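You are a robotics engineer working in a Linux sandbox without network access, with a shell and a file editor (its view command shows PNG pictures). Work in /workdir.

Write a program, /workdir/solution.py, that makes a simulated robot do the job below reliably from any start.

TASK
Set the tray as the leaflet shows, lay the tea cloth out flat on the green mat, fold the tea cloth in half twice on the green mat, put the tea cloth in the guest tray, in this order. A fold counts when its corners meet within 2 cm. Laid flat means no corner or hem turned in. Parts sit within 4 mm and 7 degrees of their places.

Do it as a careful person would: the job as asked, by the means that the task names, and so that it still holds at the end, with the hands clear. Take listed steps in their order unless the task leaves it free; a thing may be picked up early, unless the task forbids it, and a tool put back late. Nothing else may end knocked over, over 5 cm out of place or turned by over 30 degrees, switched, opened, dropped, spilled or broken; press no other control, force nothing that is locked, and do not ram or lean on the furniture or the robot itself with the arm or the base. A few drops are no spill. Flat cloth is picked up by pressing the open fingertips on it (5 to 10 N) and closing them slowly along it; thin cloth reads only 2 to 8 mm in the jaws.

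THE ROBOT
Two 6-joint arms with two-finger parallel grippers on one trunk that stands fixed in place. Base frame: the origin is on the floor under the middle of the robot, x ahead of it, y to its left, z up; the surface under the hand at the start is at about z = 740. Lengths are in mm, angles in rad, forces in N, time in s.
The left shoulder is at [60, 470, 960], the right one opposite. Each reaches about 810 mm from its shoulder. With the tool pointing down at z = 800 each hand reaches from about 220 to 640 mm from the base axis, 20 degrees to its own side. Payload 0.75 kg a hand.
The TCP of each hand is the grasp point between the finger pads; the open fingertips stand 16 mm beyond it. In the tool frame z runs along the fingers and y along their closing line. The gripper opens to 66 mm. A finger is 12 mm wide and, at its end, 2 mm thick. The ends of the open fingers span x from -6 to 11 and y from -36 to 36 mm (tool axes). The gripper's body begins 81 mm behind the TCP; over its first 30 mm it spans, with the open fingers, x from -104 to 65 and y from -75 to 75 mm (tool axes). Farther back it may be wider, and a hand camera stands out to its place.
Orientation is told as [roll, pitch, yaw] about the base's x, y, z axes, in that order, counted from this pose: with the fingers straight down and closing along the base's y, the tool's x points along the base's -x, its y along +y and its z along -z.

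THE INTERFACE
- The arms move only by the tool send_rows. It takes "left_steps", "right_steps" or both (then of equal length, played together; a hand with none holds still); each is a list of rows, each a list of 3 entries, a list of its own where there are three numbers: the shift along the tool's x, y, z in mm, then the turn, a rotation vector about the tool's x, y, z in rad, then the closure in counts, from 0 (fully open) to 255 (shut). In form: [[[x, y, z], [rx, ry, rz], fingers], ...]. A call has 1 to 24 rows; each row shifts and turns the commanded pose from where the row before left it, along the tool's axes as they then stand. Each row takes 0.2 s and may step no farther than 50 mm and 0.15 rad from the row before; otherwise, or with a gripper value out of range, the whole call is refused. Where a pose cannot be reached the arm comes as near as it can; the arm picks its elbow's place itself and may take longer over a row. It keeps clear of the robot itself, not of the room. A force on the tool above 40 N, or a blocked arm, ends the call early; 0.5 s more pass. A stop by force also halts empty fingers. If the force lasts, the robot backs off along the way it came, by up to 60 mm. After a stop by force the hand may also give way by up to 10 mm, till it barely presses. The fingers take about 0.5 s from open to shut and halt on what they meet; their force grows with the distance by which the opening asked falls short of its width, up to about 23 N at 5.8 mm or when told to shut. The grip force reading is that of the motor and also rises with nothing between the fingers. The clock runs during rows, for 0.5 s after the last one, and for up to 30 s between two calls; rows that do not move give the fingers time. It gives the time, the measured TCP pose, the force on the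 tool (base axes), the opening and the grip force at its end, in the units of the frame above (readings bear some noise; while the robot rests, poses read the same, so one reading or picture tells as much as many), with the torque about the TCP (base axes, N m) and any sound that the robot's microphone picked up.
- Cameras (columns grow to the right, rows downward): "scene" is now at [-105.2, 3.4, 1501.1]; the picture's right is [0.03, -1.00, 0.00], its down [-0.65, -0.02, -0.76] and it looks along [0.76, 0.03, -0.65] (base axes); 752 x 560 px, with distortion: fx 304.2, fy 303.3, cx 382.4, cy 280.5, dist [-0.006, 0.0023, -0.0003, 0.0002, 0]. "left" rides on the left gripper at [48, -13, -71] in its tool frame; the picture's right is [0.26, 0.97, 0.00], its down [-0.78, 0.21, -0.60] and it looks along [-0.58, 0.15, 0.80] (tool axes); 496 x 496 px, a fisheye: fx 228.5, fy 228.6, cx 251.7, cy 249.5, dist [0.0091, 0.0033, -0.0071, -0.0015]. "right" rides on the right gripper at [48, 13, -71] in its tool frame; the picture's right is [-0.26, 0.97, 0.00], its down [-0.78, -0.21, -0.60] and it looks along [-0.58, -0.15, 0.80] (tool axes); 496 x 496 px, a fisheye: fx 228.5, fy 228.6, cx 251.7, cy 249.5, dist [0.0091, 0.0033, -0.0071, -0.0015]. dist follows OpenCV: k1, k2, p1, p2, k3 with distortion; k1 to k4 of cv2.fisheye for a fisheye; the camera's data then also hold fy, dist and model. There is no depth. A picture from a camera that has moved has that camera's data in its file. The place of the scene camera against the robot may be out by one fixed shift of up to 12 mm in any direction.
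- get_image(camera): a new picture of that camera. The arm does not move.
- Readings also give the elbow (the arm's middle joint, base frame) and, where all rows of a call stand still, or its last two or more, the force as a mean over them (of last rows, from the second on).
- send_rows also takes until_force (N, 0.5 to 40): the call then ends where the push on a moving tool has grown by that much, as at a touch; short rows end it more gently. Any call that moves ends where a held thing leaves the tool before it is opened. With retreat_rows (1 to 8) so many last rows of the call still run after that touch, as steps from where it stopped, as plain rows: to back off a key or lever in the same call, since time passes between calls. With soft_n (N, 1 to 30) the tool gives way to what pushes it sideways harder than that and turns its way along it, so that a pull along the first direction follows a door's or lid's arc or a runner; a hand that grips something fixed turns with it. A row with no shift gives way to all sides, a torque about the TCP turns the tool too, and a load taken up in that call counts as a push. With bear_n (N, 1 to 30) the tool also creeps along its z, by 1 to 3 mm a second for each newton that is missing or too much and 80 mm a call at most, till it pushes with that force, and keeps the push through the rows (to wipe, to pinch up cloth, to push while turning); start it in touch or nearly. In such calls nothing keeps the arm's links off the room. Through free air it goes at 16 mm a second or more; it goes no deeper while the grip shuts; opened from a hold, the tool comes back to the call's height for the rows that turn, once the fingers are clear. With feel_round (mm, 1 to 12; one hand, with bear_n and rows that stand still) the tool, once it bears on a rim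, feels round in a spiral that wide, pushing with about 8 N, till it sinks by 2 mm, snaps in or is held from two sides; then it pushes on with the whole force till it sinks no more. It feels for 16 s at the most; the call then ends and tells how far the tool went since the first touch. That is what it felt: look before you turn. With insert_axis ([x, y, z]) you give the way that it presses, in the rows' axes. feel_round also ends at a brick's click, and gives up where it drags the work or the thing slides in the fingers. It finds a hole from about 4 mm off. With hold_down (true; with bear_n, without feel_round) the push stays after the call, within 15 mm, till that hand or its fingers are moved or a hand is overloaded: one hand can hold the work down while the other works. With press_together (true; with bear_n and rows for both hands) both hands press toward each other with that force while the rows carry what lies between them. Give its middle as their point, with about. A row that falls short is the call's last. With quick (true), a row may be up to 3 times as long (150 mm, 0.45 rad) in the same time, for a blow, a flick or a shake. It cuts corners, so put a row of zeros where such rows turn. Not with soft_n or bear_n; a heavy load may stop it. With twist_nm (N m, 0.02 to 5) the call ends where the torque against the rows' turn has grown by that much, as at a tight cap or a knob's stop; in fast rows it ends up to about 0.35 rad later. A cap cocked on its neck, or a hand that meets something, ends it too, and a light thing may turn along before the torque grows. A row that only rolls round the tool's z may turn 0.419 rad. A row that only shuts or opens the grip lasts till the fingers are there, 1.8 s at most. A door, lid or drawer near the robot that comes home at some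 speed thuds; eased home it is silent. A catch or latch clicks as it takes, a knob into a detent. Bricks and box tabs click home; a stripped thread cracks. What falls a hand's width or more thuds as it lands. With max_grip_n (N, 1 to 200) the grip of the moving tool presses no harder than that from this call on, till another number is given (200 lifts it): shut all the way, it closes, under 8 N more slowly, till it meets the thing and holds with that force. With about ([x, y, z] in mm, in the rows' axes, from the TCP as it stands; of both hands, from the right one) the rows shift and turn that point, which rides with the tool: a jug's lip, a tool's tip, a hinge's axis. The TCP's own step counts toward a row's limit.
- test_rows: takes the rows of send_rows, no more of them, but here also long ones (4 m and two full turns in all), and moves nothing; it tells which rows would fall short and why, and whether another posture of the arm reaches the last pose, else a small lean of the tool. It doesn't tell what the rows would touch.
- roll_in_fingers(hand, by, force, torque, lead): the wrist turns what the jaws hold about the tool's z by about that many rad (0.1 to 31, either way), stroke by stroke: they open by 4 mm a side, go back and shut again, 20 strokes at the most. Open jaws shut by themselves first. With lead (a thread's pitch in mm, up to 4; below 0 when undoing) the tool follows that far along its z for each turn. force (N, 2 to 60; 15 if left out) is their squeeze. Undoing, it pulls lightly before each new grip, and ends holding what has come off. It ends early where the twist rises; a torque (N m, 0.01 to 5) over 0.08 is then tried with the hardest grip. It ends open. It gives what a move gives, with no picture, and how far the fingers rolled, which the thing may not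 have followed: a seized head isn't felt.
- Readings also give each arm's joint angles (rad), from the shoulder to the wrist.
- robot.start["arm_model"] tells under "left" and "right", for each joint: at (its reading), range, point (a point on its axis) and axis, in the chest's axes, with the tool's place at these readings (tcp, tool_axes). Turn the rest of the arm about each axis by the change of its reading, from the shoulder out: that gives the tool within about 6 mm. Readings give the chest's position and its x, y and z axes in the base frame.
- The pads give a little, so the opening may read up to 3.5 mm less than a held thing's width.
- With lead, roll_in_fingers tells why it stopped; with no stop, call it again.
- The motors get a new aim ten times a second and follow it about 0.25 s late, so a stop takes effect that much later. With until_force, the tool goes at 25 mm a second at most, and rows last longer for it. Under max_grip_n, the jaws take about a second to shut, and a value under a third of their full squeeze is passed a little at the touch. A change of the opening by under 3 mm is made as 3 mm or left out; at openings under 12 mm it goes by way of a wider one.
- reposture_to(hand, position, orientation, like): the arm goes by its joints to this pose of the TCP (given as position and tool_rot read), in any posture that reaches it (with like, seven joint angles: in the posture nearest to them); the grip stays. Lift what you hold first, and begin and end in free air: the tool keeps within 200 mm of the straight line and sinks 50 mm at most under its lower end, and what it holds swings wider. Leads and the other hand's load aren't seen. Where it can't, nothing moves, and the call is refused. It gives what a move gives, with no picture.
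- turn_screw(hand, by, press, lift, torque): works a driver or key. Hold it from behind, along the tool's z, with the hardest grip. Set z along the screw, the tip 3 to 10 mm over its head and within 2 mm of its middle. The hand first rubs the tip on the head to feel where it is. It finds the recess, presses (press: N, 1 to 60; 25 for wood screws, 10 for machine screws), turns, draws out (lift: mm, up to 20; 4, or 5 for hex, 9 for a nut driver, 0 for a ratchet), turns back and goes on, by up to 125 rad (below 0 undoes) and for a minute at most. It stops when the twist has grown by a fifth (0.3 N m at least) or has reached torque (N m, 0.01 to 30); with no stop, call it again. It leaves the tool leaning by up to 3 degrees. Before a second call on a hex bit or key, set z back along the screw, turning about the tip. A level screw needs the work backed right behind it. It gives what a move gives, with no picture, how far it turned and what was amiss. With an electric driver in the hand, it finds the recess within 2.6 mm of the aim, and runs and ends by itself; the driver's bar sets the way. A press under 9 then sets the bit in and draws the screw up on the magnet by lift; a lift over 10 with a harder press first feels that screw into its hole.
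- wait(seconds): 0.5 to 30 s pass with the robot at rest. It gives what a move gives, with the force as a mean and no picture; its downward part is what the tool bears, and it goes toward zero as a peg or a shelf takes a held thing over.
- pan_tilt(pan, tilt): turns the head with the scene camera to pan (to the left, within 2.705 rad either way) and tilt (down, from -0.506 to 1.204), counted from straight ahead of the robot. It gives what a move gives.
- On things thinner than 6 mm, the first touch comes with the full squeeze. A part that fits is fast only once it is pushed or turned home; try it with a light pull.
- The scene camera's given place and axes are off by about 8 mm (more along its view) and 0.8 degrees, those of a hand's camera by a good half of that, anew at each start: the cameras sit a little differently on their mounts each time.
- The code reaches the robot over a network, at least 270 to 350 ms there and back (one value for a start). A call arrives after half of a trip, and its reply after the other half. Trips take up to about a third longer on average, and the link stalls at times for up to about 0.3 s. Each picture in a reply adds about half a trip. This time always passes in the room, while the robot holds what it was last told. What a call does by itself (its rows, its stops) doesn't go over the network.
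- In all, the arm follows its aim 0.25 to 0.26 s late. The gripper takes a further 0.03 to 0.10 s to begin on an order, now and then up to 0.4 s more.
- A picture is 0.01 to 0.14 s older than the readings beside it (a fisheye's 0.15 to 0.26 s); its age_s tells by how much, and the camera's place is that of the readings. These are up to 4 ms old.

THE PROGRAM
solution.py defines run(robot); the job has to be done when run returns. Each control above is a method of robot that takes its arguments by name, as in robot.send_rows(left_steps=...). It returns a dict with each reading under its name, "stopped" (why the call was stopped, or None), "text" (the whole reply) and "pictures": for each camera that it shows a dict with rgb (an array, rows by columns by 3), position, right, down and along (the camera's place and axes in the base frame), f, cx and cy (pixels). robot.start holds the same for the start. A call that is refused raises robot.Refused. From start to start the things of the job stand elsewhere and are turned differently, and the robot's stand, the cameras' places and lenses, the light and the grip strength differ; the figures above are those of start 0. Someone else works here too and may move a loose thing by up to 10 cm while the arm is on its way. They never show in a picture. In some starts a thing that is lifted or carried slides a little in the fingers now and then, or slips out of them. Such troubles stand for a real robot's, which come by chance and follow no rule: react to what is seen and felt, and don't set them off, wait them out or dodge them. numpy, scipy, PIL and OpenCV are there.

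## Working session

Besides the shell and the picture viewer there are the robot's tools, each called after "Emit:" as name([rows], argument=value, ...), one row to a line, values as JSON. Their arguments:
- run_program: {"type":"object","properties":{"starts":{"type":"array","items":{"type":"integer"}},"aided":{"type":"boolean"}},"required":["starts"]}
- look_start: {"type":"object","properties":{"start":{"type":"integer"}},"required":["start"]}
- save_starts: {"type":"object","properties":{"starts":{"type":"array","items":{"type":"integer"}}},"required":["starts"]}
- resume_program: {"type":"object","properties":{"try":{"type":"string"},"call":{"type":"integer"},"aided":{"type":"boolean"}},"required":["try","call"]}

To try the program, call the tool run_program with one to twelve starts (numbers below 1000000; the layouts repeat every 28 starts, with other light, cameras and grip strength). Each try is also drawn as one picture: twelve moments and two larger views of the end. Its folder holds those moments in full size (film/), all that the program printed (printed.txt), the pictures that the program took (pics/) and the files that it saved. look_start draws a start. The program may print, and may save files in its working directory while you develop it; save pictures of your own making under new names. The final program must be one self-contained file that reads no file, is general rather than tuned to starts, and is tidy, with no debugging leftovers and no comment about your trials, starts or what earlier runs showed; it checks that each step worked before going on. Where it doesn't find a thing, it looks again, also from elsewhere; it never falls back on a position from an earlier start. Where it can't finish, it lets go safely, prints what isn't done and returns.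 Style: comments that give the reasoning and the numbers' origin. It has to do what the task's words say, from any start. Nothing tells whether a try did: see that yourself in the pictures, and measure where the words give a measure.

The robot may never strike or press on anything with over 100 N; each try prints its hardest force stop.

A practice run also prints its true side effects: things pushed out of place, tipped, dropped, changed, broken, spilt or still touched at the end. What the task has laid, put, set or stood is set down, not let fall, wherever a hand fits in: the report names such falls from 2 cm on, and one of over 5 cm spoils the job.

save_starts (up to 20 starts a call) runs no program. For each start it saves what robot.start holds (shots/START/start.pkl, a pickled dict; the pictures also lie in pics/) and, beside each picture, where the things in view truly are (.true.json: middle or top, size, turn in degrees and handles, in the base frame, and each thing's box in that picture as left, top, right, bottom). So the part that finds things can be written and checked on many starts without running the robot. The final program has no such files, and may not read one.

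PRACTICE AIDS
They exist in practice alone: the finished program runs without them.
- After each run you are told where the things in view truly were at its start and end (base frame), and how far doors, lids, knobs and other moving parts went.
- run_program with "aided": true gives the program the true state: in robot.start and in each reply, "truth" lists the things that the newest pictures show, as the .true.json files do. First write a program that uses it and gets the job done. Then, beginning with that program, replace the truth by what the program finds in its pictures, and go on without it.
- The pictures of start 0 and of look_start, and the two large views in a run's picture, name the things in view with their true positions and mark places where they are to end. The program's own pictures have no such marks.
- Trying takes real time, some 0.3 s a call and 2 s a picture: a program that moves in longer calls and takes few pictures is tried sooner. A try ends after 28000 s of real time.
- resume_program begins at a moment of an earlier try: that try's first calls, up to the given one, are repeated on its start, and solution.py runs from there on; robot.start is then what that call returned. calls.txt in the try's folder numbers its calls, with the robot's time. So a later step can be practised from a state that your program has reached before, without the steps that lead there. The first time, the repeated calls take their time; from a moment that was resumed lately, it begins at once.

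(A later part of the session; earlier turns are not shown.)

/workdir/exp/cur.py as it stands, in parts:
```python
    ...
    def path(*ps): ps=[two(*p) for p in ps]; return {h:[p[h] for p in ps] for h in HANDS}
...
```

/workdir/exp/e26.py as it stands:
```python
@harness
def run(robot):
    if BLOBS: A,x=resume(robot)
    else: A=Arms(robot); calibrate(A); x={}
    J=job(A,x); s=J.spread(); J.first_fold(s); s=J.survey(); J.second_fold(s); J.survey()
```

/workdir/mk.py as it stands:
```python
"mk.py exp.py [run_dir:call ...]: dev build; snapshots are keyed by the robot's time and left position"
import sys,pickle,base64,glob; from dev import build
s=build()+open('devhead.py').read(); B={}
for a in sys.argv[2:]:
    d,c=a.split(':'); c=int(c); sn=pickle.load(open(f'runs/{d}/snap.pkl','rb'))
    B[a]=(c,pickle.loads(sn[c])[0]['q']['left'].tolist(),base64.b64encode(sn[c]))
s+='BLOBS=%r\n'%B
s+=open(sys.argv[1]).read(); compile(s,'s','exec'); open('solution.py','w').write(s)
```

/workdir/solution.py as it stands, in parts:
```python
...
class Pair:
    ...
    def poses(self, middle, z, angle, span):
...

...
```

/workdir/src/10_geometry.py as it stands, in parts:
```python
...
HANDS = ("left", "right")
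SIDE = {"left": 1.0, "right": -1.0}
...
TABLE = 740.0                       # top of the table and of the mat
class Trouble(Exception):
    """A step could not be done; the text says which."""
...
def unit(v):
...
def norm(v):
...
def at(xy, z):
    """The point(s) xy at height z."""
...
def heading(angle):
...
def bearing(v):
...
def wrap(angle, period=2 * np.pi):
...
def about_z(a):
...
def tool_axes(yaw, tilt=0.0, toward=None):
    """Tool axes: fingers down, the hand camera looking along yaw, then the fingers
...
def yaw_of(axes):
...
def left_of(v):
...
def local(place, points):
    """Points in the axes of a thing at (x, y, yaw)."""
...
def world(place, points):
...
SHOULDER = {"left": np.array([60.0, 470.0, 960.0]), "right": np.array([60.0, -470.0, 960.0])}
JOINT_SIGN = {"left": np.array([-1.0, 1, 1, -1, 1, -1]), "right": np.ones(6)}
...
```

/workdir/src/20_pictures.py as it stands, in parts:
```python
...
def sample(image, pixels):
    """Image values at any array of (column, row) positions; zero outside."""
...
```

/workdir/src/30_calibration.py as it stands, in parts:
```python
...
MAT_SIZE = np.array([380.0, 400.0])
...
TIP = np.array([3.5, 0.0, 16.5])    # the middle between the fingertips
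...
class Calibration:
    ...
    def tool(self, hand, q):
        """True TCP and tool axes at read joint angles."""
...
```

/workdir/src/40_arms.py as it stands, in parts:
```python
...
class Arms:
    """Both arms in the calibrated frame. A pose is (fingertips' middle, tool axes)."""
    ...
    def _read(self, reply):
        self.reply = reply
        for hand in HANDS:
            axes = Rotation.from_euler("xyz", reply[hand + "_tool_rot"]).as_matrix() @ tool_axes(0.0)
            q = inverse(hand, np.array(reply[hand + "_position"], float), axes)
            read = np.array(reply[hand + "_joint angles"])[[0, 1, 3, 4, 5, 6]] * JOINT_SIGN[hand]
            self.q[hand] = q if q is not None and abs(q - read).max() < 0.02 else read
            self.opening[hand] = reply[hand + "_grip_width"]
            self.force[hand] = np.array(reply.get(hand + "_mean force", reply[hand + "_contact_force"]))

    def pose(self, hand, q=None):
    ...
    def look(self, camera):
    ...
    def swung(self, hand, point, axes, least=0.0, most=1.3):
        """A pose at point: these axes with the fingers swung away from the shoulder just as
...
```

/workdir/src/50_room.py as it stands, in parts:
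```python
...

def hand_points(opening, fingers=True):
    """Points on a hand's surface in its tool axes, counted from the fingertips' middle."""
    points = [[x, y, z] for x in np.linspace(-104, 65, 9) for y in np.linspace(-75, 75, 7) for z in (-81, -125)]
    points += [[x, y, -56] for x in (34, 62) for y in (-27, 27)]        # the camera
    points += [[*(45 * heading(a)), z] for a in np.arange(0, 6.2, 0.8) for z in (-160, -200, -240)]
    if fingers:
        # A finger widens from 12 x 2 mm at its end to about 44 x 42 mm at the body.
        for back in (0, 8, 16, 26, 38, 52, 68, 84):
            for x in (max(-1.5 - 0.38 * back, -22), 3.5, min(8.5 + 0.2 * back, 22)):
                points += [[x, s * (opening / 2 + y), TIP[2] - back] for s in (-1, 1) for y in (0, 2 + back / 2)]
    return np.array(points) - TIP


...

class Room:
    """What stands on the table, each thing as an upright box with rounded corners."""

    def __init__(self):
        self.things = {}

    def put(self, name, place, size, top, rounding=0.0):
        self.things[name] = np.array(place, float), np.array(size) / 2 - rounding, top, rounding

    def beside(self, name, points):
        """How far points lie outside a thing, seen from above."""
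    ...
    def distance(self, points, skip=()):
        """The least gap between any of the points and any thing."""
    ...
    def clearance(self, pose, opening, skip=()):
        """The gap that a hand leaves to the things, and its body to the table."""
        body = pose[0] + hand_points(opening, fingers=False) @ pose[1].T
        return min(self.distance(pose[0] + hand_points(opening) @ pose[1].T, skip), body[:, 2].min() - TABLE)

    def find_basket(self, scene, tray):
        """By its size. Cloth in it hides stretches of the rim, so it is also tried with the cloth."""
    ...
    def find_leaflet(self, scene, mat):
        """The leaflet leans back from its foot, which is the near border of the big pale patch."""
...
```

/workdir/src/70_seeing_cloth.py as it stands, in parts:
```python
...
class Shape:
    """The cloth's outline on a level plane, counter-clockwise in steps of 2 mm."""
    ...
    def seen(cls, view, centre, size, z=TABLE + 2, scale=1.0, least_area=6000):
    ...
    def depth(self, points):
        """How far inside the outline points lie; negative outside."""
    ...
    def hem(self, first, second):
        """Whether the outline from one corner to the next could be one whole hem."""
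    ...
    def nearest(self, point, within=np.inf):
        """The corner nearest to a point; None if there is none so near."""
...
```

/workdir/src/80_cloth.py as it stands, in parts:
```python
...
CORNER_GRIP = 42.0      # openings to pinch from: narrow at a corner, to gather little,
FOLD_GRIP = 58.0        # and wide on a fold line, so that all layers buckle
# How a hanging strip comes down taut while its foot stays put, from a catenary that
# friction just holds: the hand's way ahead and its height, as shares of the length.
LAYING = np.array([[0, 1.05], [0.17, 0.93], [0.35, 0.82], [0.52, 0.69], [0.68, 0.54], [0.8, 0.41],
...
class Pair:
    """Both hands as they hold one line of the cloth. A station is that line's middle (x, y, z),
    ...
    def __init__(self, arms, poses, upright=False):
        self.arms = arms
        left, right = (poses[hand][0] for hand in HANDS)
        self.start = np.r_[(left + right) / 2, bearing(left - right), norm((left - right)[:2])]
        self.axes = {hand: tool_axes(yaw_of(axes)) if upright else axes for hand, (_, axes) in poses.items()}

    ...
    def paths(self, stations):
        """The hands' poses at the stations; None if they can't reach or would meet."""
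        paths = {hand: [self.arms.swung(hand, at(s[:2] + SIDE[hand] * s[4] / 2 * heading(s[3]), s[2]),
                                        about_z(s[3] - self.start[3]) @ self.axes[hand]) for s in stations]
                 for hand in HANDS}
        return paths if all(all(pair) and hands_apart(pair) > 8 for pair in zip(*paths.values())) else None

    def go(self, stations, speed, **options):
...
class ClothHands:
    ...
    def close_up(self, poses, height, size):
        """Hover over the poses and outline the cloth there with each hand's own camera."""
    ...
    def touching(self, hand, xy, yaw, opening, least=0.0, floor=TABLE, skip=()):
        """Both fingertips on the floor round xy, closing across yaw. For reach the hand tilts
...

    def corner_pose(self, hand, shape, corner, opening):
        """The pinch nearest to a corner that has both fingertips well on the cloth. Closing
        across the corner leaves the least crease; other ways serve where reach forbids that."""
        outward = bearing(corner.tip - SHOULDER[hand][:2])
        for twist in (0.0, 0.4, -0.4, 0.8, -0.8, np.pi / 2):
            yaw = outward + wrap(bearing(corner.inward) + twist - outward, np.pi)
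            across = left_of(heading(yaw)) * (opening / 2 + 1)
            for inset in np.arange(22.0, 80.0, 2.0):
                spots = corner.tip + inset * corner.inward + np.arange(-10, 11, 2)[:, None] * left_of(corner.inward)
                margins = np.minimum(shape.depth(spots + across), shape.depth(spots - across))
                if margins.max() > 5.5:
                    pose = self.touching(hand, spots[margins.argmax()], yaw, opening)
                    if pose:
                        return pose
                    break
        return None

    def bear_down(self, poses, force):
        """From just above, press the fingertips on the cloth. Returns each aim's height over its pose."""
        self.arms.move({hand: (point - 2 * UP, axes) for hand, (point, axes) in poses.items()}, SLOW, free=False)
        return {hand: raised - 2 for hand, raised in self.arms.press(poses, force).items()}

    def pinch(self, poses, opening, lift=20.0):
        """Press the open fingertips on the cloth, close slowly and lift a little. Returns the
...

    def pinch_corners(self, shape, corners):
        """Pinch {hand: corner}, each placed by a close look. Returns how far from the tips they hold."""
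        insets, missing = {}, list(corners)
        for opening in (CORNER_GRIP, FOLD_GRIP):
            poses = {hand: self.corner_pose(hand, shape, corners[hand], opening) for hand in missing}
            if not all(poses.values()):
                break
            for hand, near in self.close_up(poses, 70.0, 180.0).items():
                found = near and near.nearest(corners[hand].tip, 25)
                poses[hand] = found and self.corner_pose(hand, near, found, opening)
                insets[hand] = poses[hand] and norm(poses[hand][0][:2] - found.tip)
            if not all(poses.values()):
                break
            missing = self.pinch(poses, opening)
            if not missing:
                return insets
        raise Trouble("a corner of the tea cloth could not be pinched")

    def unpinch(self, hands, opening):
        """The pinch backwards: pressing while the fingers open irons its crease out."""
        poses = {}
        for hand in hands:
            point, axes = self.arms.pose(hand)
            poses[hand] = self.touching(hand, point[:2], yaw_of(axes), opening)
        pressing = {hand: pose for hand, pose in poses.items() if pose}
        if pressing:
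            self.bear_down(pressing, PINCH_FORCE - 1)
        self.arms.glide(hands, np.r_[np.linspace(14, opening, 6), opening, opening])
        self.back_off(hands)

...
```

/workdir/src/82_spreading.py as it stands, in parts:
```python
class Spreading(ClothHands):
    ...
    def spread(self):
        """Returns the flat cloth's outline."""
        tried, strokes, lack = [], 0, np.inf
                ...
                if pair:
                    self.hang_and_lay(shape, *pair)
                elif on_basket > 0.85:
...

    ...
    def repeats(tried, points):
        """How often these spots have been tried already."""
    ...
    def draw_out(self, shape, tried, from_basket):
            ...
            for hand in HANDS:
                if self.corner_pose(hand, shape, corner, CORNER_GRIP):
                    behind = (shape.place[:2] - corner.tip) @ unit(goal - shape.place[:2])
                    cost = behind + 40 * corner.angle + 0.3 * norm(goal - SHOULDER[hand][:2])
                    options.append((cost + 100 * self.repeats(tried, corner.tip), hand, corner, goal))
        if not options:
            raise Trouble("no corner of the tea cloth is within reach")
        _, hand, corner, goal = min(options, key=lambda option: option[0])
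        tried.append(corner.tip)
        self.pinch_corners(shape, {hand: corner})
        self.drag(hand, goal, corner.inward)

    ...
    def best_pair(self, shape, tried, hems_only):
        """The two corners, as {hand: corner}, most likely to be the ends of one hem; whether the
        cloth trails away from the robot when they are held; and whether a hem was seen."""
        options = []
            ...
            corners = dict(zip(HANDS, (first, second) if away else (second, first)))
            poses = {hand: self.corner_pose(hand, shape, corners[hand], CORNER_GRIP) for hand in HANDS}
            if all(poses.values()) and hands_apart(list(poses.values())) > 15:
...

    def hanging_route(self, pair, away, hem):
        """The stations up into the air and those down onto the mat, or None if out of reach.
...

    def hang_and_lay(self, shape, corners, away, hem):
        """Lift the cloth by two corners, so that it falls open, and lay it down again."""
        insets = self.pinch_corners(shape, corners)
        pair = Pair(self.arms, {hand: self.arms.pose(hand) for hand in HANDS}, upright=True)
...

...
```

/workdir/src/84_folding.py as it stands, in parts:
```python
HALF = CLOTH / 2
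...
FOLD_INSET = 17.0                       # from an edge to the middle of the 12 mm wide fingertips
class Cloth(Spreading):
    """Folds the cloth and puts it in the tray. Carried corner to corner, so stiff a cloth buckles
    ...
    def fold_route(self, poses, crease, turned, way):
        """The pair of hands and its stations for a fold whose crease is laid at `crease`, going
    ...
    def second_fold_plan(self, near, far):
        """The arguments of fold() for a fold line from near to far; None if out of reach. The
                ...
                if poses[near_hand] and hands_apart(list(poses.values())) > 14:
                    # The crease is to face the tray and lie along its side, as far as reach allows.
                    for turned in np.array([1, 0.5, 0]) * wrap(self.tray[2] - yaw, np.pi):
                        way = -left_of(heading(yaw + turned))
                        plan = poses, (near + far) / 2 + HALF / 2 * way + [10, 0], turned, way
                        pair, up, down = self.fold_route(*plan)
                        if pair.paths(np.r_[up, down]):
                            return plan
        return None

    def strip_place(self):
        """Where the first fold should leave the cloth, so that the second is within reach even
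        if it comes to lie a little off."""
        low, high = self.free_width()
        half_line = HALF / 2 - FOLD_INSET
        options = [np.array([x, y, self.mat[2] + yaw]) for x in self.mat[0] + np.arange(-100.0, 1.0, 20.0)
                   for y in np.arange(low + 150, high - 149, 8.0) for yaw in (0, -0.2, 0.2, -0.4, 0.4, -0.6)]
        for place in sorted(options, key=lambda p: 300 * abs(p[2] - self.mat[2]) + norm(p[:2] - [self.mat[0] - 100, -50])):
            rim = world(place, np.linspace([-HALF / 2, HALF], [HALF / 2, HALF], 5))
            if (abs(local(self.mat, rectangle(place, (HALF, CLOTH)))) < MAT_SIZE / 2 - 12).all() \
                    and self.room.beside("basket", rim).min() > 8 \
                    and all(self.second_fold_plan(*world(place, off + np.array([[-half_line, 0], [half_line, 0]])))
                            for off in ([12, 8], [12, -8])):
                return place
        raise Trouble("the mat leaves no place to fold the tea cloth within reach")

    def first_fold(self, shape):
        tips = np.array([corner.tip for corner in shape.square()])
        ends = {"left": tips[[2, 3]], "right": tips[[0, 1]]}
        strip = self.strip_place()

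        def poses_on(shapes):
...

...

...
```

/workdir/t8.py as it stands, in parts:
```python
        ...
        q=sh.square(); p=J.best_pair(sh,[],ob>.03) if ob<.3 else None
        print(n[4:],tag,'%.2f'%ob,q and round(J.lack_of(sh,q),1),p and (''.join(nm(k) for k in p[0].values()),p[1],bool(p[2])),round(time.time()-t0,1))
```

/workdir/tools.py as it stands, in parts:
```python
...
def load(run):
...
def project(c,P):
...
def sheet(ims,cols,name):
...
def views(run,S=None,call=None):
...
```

```bash
cd /workdir && cat > carve.py <<'E'
from tools import *; import dev,os
S=dev.ns(); st=4.
g=np.stack(np.meshgrid(np.arange(-160,121,st),np.arange(-120,121,st),np.arange(-260,25,st),indexing='ij'),-1).reshape(-1,3)
light={h:np.zeros(len(g)) for h in S.HANDS}; seen={h:np.zeros(len(g)) for h in S.HANDS}
for d in sorted(glob.glob('runs/032*'))+sorted(glob.glob('runs/02[468]*'))+sorted(glob.glob('runs/03[01]*')):
    n=os.path.basename(d); V,c,S=views(n+'/',S); L=load(n+'/'); q={}
    for i,(nm,k,r) in enumerate(L):
        for h in S.HANDS:
            if h+'_joint angles' in r: q[h]=np.array(r[h+'_joint angles'])[[0,1,3,4,5,6]]*S.JOINT_SIGN[h]
        if i in V and len(q)==2:
            v=V[i]; lit=((v.image.max(-1)>105)).astype(np.float32); ins=np.ones_like(lit)
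            for h in S.HANDS:
                if h==v.name: continue
                p,R=c.tool(h,q[h])
                if S.norm(p-v.position)>(1000 if v.name=='scene' else 450): continue
                P=p+g@R.T; px=v.project(P); ok=((P-v.position)@v.axes[:,2]>0.25*S.norm(P-v.position))
                light[h]+=S.sample(lit,px)*ok; seen[h]+=S.sample(ins,px)*ok
sh=(71,61,72); ims=[]
for h in S.HANDS:
    occ=((light[h]/(seen[h]+1e-6)<0.04)).reshape(sh)
    for z in (-70,-86,-102,-118,-134,-150,-166,-190,-220):
        k=int((z+260)/st); im=cv2.resize(occ[:,:,k].astype(np.uint8)*200,None,fx=3,fy=3,interpolation=0); im=np.dstack([im]*3)
        for x in range(-150,121,50): im[int((x+160)/st*3+1)]=(0,90,0) if x else (255,0,0)
        for y in range(-100,121,50): im[:,int((y+120)/st*3+1)]=(0,90,0) if y else (255,0,0)
        cv2.putText(im,str(z),(2,12),0,.45,(255,255,0),1); ims.append(im)
sheet(ims,9,'a')
E
python3 carve.py
```

```text
(no output)
```

View /workdir/v/a.png

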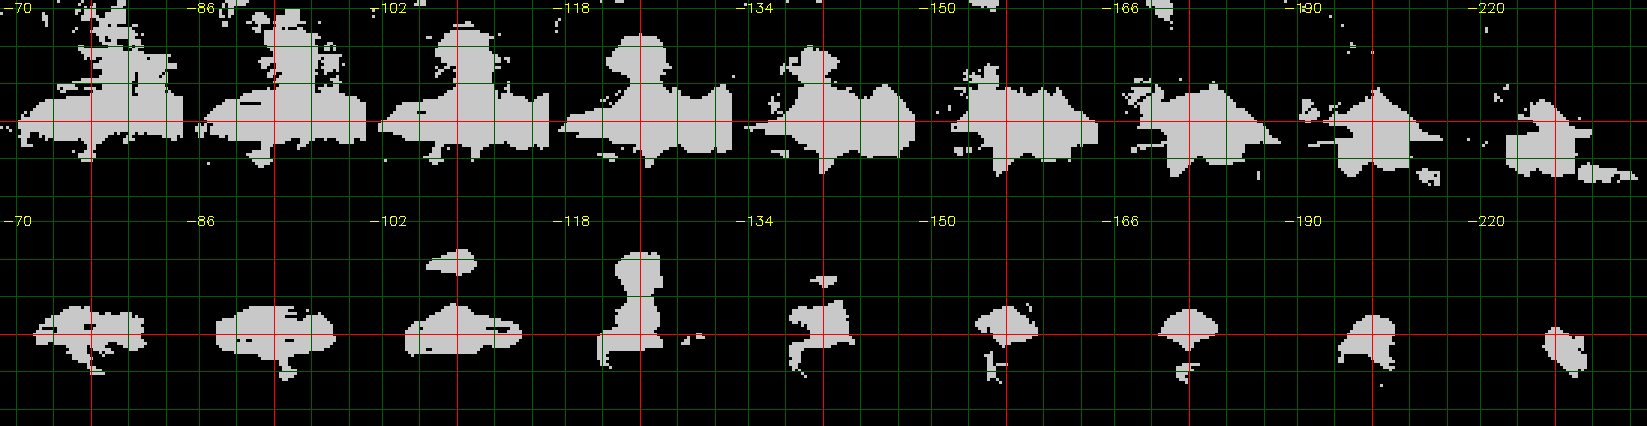

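```bash
cd /workdir && python3 - <<'E'
s=open('src/50_room.py').read()
i=s.index('def hand_points'); j=s.index('class Room')
s=s[:i]+'''# The gripper as boxes in its tool frame, from its silhouettes: the fingers' rails, the block
# on its stalk, the camera, the motor with the wrist.
HAND_BOXES = np.array([[[-38, -77, -112], [30, 77, -64]], [[-116, -30, -138], [-30, 30, -94]],
                       [[28, -28, -112], [66, 28, -55]], [[-42, -42, -235], [46, 42, -110]]]) - TIP
HAND_BODY = np.concatenate([np.stack(np.meshgrid(*(np.linspace(a, b, 2 + int((b - a) / 24)) for a, b in box.T)), -1)
                           .reshape(-1, 3) for box in HAND_BOXES])


def hand_points(opening):
    """Points all over a hand in its tool axes, counted from the fingertips' middle. A finger
    widens from 12 x 2 mm at its end to about 44 x 42 mm at the body."""
    fingers = [[x - TIP[0], s * (opening / 2 + y), -back] for back in (0, 8, 16, 26, 38, 52, 68, 84)
               for x in (max(-1.5 - 0.38 * back, -22), 3.5, min(8.5 + 0.2 * back, 22))
               for y in (0, 2 + back / 2) for s in (-1, 1)]
    return np.concatenate([HAND_BODY, fingers])


def hands_apart(poses):
    """The gap between the two grippers at these poses."""
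    if norm(poses[0][0] - poses[1][0]) > 450:
        return 100.0
    gaps = []
    for (position, axes), (other, other_axes) in (poses, poses[::-1]):
        points = ((position + hand_points(50.0) @ axes.T - other) @ other_axes)[:, None]
        beyond = np.maximum(HAND_BOXES[:, 0] - points, points - HAND_BOXES[:, 1])
        gaps.append((norm(np.maximum(beyond, 0)) + np.minimum(beyond.max(-1), 0)).min())
    return min(*gaps, 100.0)


'''+s[j:]
s=s.replace('''        body = pose[0] + hand_points(opening, fingers=False) @ pose[1].T
        return min(self.distance(pose[0] + hand_points(opening) @ pose[1].T, skip), body[:, 2].min() - TABLE)
''','''        points = pose[0] + hand_points(opening) @ pose[1].T
        return min(self.distance(points, skip), points[:len(HAND_BODY), 2].min() - TABLE)
''')
open('src/50_room.py','w').write(s)
E
python3 - <<'E'
from tools import *; import dev
S=dev.ns(); print(len(S.HAND_BODY))
print(S.hands_apart([(np.array([427,52.2,875]),S.tool_axes(0.)),(np.array([500,-111,877]),S.tool_axes(2.044))]))
c=S.Calibration(np.array([465,0,0.]),np.array([460,-330,0.])); A=S.Arms.__new__(S.Arms); A.calibration=c; J=S.Cloth(A,S.Room())
print('    ',' '.join('%4d'%y for y in range(120,-221,-20)))
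for yaw in (0,-.3):
 for x in range(480,299,-20):
    o=[]
    for y in range(120,-221,-20):
        p=J.second_fold_plan(*S.world(np.array([x,y,yaw]),[[-58,0],[58,0]])); o.append('   .' if p is None else '  '+list(p[0])[0][0]+str(int(abs(p[2])*10+.5)))
    print(x,' ',' '.join(o))
E
python3 t8.py '032' | grep "mat\|laid"
```

```text
411
-16.0
      120  100   80   60   40   20    0  -20  -40  -60  -80 -100 -120 -140 -160 -180 -200 -220
480      .    .    .    .    .    .    .    .    .    .    .    .    .    .    .    .    .    .
460      .    .    .    .    .    .    .    .    .    .    .    .    .    .    .    .    .    .
440      .    .    .   l0    .    .    .    .    .    .    .    .    .    .    .    .    .    .
420      .    .   l0   l0   l0    .    .    .   r0    .    .    .    .    .    .    .    .    .
400      .    .   l0   l0   l0   l0    .    .   r0   r0    .    .    .    .    .    .    .    .
380      .    .   l0   l0   l0   l0   l0   r0   r0   r0   r0    .    .    .    .    .    .    .
360      .    .   l0   l0   l0   l0   r0   r0   r0   r0   r0    .    .    .    .    .    .    .
340      .   l0   l0   l0   l0   r0   r0   r0   r0   r0   r0   r0    .    .    .    .    .    .
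320      .   l0   l0   l0   r0   r0   r0   r0   r0   r0   r0   r0    .    .    .    .    .    .
300      .   l0   l0   l0   r0   r0   r0   r0   r0   r0   r0   r0    .    .    .    .    .    .
480      .    .    .    .    .    .    .    .    .    .    .    .    .    .    .    .    .    .
460      .    .    .    .    .    .    .    .    .   r0   r0    .    .    .    .    .    .    .
440      .    .    .    .    .    .    .    .   r0   r0   r0   r0    .    .    .    .    .    .
420      .    .    .    .    .    .    .   r0   r2   r2   r0   r2   r0    .    .    .    .    .
400      .    .    .    .    .   l3   r0   r2   r3   r0   r2   r2   r0    .    .    .    .    .
380      .    .    .    .   l3   l3   r2   r0   r0   r2   r3   r2   r0    .    .    .    .    .
360      .    .    .    .   l3   r2   r0   r0   r2   r3   r3   r3   r2   r0    .    .    .    .
340      .    .    .    .   r0   r0   r2   r2   r3   r3   r3   r3   r2   r0    .    .    .    .
320      .    .    .    .   r0   r2   r2   r3   r3   r3   r3   r3   r2   r0    .    .    .    .
300      .    .    .   r0   r2   r2   r3   r3   r3   r3   r3   r3   r2   r0    .    .    .    .
start1 mat 0.00 None ('AB', True, True) 0.1
start1 laid 0.00 None ('B.', True, True) 0.1
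start18 mat 0.00 None ('DB', True, False) 0.1
start18 laid 0.00 5.6 ('DA', True, True) 0.3
start2 mat 0.19 None None 0.2
start2 laid 0.19 None None 0.2
start22 mat 0.00 None ('DA', True, True) 0.1
start22 laid 0.00 3.5 ('AB', True, True) 0.2
start26 mat 0.00 None ('AB', True, True) 0.1
start26 laid 0.00 None ('A.', True, True) 0.1
start8 mat 0.05 None ('A.', True, True) 0.1
```

```bash
cd /workdir && python3 - <<'E'
s=open('src/84_folding.py').read()
i=s.index('                    # The crease is to face'); j=s.index('    def first_fold')
s=s[:i]+'''                    # The crease is to face the tray and lie along its side, as far as reach allows.
                    for turned in np.array([1, 0.5, 0]) * wrap(self.tray[2] - yaw, np.pi):
                        way = -left_of(heading(yaw + turned))
                        for onward in (70, 30):
                            plan = poses, (near + far) / 2 + onward * way + [5, 0], turned, way
                            pair, up, down = self.fold_route(*plan)
                            if pair.paths(np.r_[up, down][::-1]):
                                return plan
                    break
        return None

    def strip_place(self):
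        """Where the first fold should leave the cloth: on the mat, off the basket, turned as
        little as can be, and with the second fold within reach even if it lies 15 mm off."""
        rim = np.concatenate([np.linspace([-HALF / 2, s * HALF], [HALF / 2, s * HALF], 4) for s in (-1, 1)])

        def cost(place):
            points = world(place, rim)
            margins = (MAT_SIZE / 2 - abs(local(self.mat, points))).min(), self.room.beside("basket", points).min()
            return 6 * sum(max(15 - m, 0) for m in margins) + 200 * abs(place[2]) + 0.2 * norm(place[:2] - [340, -35])

        places = [self.mat + [x, y, yaw] for x in range(-100, 1, 20) for y in range(-80, 81, 8)
                  for yaw in np.arange(-0.8, 0.81, 0.2)]
        ends = np.array([[-1, 0], [1, 0]]) * (HALF / 2 - FOLD_INSET)
        for place in sorted(places, key=cost)[:500]:
            if all(self.second_fold_plan(*world(place, ends + off)) for off in ([15, 15], [15, -15], [-15, 0])):
                return place
        raise Trouble("the mat leaves no place to fold the tea cloth within reach")

'''+s[j:]
open('src/84_folding.py','w').write(s)
s=open('src/80_cloth.py').read()
i=s.index('        paths = {hand: [self.arms.swung(hand, at(s[:2]'); j=s.index('    def go(')
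s=s[:i]+'''        paths = {hand: [] for hand in HANDS}
        for x, y, z, angle, span in stations:
            poses = [self.arms.swung(hand, at([x, y] + SIDE[hand] * span / 2 * heading(angle), z),
                                     about_z(angle - self.start[3]) @ self.axes[hand]) for hand in HANDS]
            if not all(poses) or hands_apart(poses) < 6:
                return None
            for hand, pose in zip(HANDS, poses):
                paths[hand].append(pose)
        return paths

'''+s[j:]
open('src/80_cloth.py','w').write(s)
E
python3 t8.py strip | sed 's/array//g; s/np.float64//g; s/[][()]//g'
cat > t9.py <<'E'
from tools import *; import dev,sys
np.set_printoptions(precision=1,suppress=True,linewidth=200)
S=dev.ns()
for a in sys.argv[1:]:
    n,i=a.split(':'); V,c,S=views(n+'/',S); v=V[int(i)]; m=c.value['mat']
    A=S.Arms.__new__(S.Arms); A.calibration=c; R=S.Room(); R.put('tray',c.value['tray'],S.TRAY_SIZE,756); J=S.Cloth(A,R); R.find_leaflet(v,m); R.find_basket(v,c.value['tray'])
    sh=S.Shape.seen(v,m[:2],(560,1300)); print(a)
    for k in sh.corners: print('  ',k.tip,int(np.degrees(k.angle)),k.striped,[(lambda p:p and (p[0][:2].round().tolist(),round(S.yaw_of(p[1]),1),round(np.arccos(-p[1][2,2]),2)))(J.corner_pose(h,sh,k,42)) for h in S.HANDS])
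    for f in sh.corners:
        for g in sh.corners:
            if f is not g and sh.hem(f,g):
                ps={h:J.corner_pose(h,sh,k,42) for h,k in zip(S.HANDS,(f,g))}
                print('  hem',f.tip,g.tip,all(ps.values()) and (round(S.hands_apart(list(ps.values()))),bool(J.hanging_route(S.Pair(A,ps,True),True,True))))
E
python3 t9.py 032_start1:94 032_start18:65 032_start2:63 032_start26:92| sed 's/np.float64//g'
```

```text
0 465.  30. -200.  176. -100.,  -32., -0.0, 'left', 'right', 0.0 0.2
1 465. -70. -200.  200. -100.,   -8., -0.0, 'right', 'left', 0.0 0.4
2 415.  80. -200.  108. -100.,  -48., -0.0, 'left', 'right', 0.0 0.2
3 465. -70. -200.  192. -100.,   -8., -0.0, 'right', 'left', 0.0 0.3
4 465. -70. -200.  200. -100.,   -8., -0.0, 'right', 'left', 0.0 0.4
5 465. -70. -200.  170. -100.,   -8., -0.0, 'right', 'left', 0.0 0.2
6 465.  30. -200.  126. -100.,  -32., -0.0, 'left', 'right', 0.0 0.4
7 515. -70. -200.  200. -40., -16., -0.6, 'right', 'left', 0.0 2.0
8 465. -70. -200.  112.   0., -24., -0.8, 'right', 'left', 0.0 0.6
9 465.  30. -200.  190. -100.,  -32., -0.0, 'left', 'right', 0.0 0.2
10 465.  30. -200.  124. -100.,  -32., -0.0, 'left', 'right', 0.0 0.2
11 465. -70. -200.  178. -100.,   -8., -0.0, 'right', 'left', 0.0 0.2
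12 465. -70. -200.  164. -100.,   -8., -0.0, 'right', 'left', 0.0 0.1
13 465. -70. -200.  196. -100.,   -8., -0.0, 'right', 'left', 0.0 0.4
14 465. -70. -200.  200. -100.,   -8., -0.0, 'right', 'left', 0.0 0.4
15  415. -120. -200.  200. -100.,   32., -0.0, 'right', 'left', 0.0 0.1
16 465.  30. -200.  152. -100.,  -32., -0.0, 'left', 'right', 0.0 0.2
17 465. -20. -200.  176. -100.,   16., -0.0, 'left', 'right', 0.0 1.2
18 465.  30. -200.  200. -100.,  -32., -0.0, 'left', 'right', 0.0 0.2
19 465. -70. -200.  150. -100.,   -8., -0.0, 'right', 'left', 0.0 0.3
20 465. -70. -200.  200. -100.,   -8., -0.0, 'right', 'left', 0.0 0.4
21 465. -70. -200.  198. -100.,   -8., -0.0, 'right', 'left', 0.0 0.4
22 465.  30. -200.  200. -100.,  -32., -0.0, 'left', 'right', 0.0 0.2
23  415. -170. -200.  144. 0., 0., -0.8, 'right', 'left', 0.4 0.3
24 465. -70. -200.  132. -80., -32., -0.2, 'right', 'left', 0.2 0.4
25  415. -120. -200.  174. -40.,  -8., -0.4, 'right', 'left', 0.4 0.6
26 465. -70. -200.  200. -100.,   -8., -0.0, 'right', 'left', 0.0 0.4
27 465. -70. -200.  174. -100.,   -8., -0.0, 'right', 'left', 0.0 0.2
032_start1:94
   [ 327.5 -204.5] 87 0 [([339.0, -161.0], (-1.5), (0.6)), ([337.0, -163.0], (1.2), (0.0))]
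   [ 357.5 -189.4] 132 0 [([350.0, -169.0], (-0.7), (0.72)), ([348.0, -167.0], (-0.7), (0.0))]
   [ 379.9 -169. ] 120 0 [([372.0, -149.0], (-1.7), (0.84)), ([373.0, -146.0], (1.4), (0.0))]
   [ 565.2 -161.4] 100 0 [None, ([539.0, -152.0], (-4.3), (0.0))]
   [541.8  84.1] 101 0 [([519.0, 62.0], (-1.7), (0.28)), ([530.0, 65.0], (1.0), (0.68))]
   [317.5  87.4] 53 1 [([346.0, 53.0], (-1.0), (0.0)), ([345.0, 55.0], (-4.1), (0.04))]
  hem [ 327.5 -204.5] [ 565.2 -161.4] (37, True)
  hem [ 565.2 -161.4] [541.8  84.1] False
  hem [317.5  87.4] [ 327.5 -204.5] (-10, False)
032_start18:65
   [ 530.6 -162.3] 70 0 [None, ([524.0, -131.0], (-4.2), (0.0))]
   [417.3 192.3] 85 -1 [([430.0, 161.0], (-1.2), (0.0)), None]
   [344.9  40.6] 74 1 [([383.0, 38.0], (-0.1), (0.0)), ([387.0, 37.0], (-0.1), (0.12))]
  hem [344.9  40.6] [ 530.6 -162.3] (12, True)
032_start2:63
   [237.8  29.9] 73 1 [([276.0, 42.0], (0.3), (0.0)), ([276.0, 42.0], (0.3), (0.0))]
   [490.  -93.5] 63 0 [([465.0, -63.0], (-0.8), (0.44)), ([462.0, -60.0], (-0.8), (0.0))]
   [382.8 270.5] 82 -1 [None, None]
  hem [237.8  29.9] [490.  -93.5] (59, False)
  hem [382.8 270.5] [237.8  29.9] False
032_start26:92
   [ 316.1 -178.2] 54 0 [([344.0, -168.0], (-0.7), (0.72)), ([343.0, -166.0], (-0.3), (0.0))]
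   [ 342.6 -197.8] 103 -1 [([351.0, -176.0], (-1.0), (0.68)), ([349.0, -173.0], (-4.2), (0.0))]
   [534.8 -78.1] 88 1 [([512.0, -79.0], (-0.7), (0.76)), ([511.0, -73.0], (-0.3), (0.12))]
   [449.1  89.7] 85 -1 [([435.0, 70.0], (-1.7), (0.0)), ([436.0, 74.0], (1.4), (0.44))]
   [416.3  90.9] 122 0 [([425.0, 68.0], (-1.6), (0.0)), ([425.0, 73.0], (1.5), (0.4))]
   [367.  104.6] 69 0 [([374.0, 76.0], (-1.7), (0.0)), ([374.0, 80.0], (1.5), (0.28))]
   [304.6  83.9] 73 1 [([335.0, 69.0], (-0.8), (0.0)), ([329.0, 52.0], (-0.4), (0.0))]
  hem [ 316.1 -178.2] [534.8 -78.1] (56, False)
  hem [304.6  83.9] [ 316.1 -178.2] (65, True)
  hem [304.6  83.9] [ 342.6 -197.8] (39, True)
```

```bash
cd /workdir && python3 - <<'E'
s=open('src/80_cloth.py').read()
i=s.index('    def corner_pose('); j=s.index('    def bear_down')
s=s[:i]+'''    def corner_pose(self, hand, shape, corner, yaw, opening=CORNER_GRIP):
        """The pinch nearest to a corner that has both fingertips well on the cloth, or None."""
        across = left_of(heading(yaw)) * (opening / 2 + 1)
        for inset in np.arange(22.0, 80.0, 2.0):
            spots = corner.tip + inset * corner.inward + np.arange(-10, 11, 2)[:, None] * left_of(corner.inward)
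            margins = np.minimum(shape.depth(spots + across), shape.depth(spots - across))
            if margins.max() > 5.5:
                return self.touching(hand, spots[margins.argmax()], yaw, opening, CORNER_TILT)
        return None

    def corner_poses(self, hand, shape, corner):
        """The best few pinches. Closing across the corner leaves the least crease; other ways
        serve where reach or room forbid that."""
        poses = []
        for twist in (0.0, 0.4, -0.4, 0.8, -0.8, np.pi / 2):
            for flip in (0.0, np.pi):
                pose = len(poses) < 5 and self.corner_pose(hand, shape, corner, bearing(corner.inward) + twist + flip)
                poses += [pose] if pose else []
        return poses

'''+s[j:]
i=s.index('    def pinch_corners('); j=s.index('    def unpinch')
s=s[:i]+'''    def pinch_corners(self, corners, poses):
        """Pinch {hand: corner} at about these poses, each placed anew by a close look.
        Returns how far from the tips the hands hold."""
        insets = {}
        for opening in (CORNER_GRIP, FOLD_GRIP):
            for hand, near in self.close_up(poses, 70.0, 180.0).items():
                found = near and near.nearest(corners[hand].tip, 25)
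                pose = found and self.corner_pose(hand, near, found, yaw_of(poses[hand][1]), opening)
                if not pose:
                    raise Trouble("a corner of the tea cloth is not where it was")
                poses, insets[hand] = {**poses, hand: pose}, norm(pose[0][:2] - found.tip)
            poses = {hand: poses[hand] for hand in self.pinch(poses, opening)}
            if not poses:
                return insets
        raise Trouble("a corner of the tea cloth could not be pinched")

'''+s[j:]
s=s.replace('''FOLD_GRIP = 58.0        # and wide on a fold line, so that all layers buckle
''','''FOLD_GRIP = 58.0        # and wide on a fold line, so that all layers buckle
CORNER_TILT = 0.3       # keeps the grippers' bodies apart at the two ends of a hem
''').replace("tool_axes(yaw_of(axes)) if upright else axes for hand, (_, axes) in poses.items()}","tool_axes(yaw_of(axes), CORNER_TILT) if upright else axes\n                     for hand, (_, axes) in poses.items()}")
open('src/80_cloth.py','w').write(s)
s=open('src/82_spreading.py').read()
s=s.replace('''                if self.corner_pose(hand, shape, corner, CORNER_GRIP):
                    behind = (shape.place[:2] - corner.tip) @ unit(goal - shape.place[:2])
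                    cost = behind + 40 * corner.angle + 0.3 * norm(goal - SHOULDER[hand][:2])
                    options.append((cost + 100 * self.repeats(tried, corner.tip), hand, corner, goal))
''','''                for pose in self.corner_poses(hand, shape, corner)[:1]:
                    behind = (shape.place[:2] - corner.tip) @ unit(goal - shape.place[:2])
                    cost = behind + 40 * corner.angle + 0.3 * norm(goal - SHOULDER[hand][:2])
                    options.append((cost + 100 * self.repeats(tried, corner.tip), hand, corner, pose, goal))
''').replace("_, hand, corner, goal = min(","_, hand, corner, pose, goal = min(").replace("self.pinch_corners(shape, {hand: corner})","self.pinch_corners({hand: corner}, {hand: pose})")
i=s.index('            poses = {hand: self.corner_pose(hand, shape, corners[hand], CORNER_GRIP)'); j=s.index('    def hanging_route')
s=s[:i]+'''            lefts, rights = (self.corner_poses(hand, shape, corners[hand]) for hand in HANDS)
            for i, j in sorted(np.ndindex(len(lefts), len(rights)), key=sum):
                poses = {"left": lefts[i], "right": rights[j]}
                if hands_apart([lefts[i], rights[j]]) > 15 \\
                        and self.hanging_route(Pair(self.arms, poses, upright=True), away, hem):
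                    tried.append(np.array([first.tip, second.tip]))
                    return corners, poses, away, hem
        return None

'''+s[j:]
s=s.replace("def hang_and_lay(self, shape, corners, away, hem):","def hang_and_lay(self, corners, poses, away, hem):").replace("self.pinch_corners(shape, corners)","self.pinch_corners(corners, poses)").replace("self.hang_and_lay(shape, *pair)","self.hang_and_lay(*pair)")
s=s.replace('''The two corners, as {hand: corner}, most likely to be the ends of one hem; whether the
        cloth trails away from the robot when they are held; and whether a hem was seen."""''','''The two corners most likely to be the ends of one hem, by hand; the pinches there;
        whether the cloth then trails away from the robot; and whether a hem was seen."""''')
open('src/82_spreading.py','w').write(s)
E
sed -i 's/p\[1\],bool(p\[2\]))/p[2],bool(p[3]),[round(S.yaw_of(q[1]),1) for q in p[1].values()])/' t8.py; python3 t8.py '032' | grep "mat\|laid" | sed 's/np.float64//g'; python3 mk.py exp/e26.py
```

```text
start1 mat 0.00 None ('AB', True, True, [(-0.0), (-4.3)]) 0.1
start1 laid 0.00 None ('AB', True, True, [(-1.0), (1.2)]) 0.1
start18 mat 0.00 None ('AB', True, True, [(-0.1), (-4.2)]) 0.1
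start18 laid 0.00 5.6 ('AB', True, True, [(-0.8), (1.0)]) 0.1
start2 mat 0.19 None ('AB', True, True, [(0.3), (-4.0)]) 0.2
start2 laid 0.19 None ('AB', True, True, [(0.3), (-4.0)]) 0.2
start22 mat 0.00 None ('DA', True, True, [(-1.3), (0.3)]) 0.1
start22 laid 0.00 3.5 ('AB', True, True, [(-1.4), (-4.5)]) 0.2
start26 mat 0.00 None ('AB', True, True, [(-0.0), (-4.4)]) 0.1
start26 laid 0.00 None ('A.', True, True, [(-0.8), (-4.2)]) 0.1
start8 mat 0.05 None ('A.', True, True, [(-0.2), (1.0)]) 0.1
```

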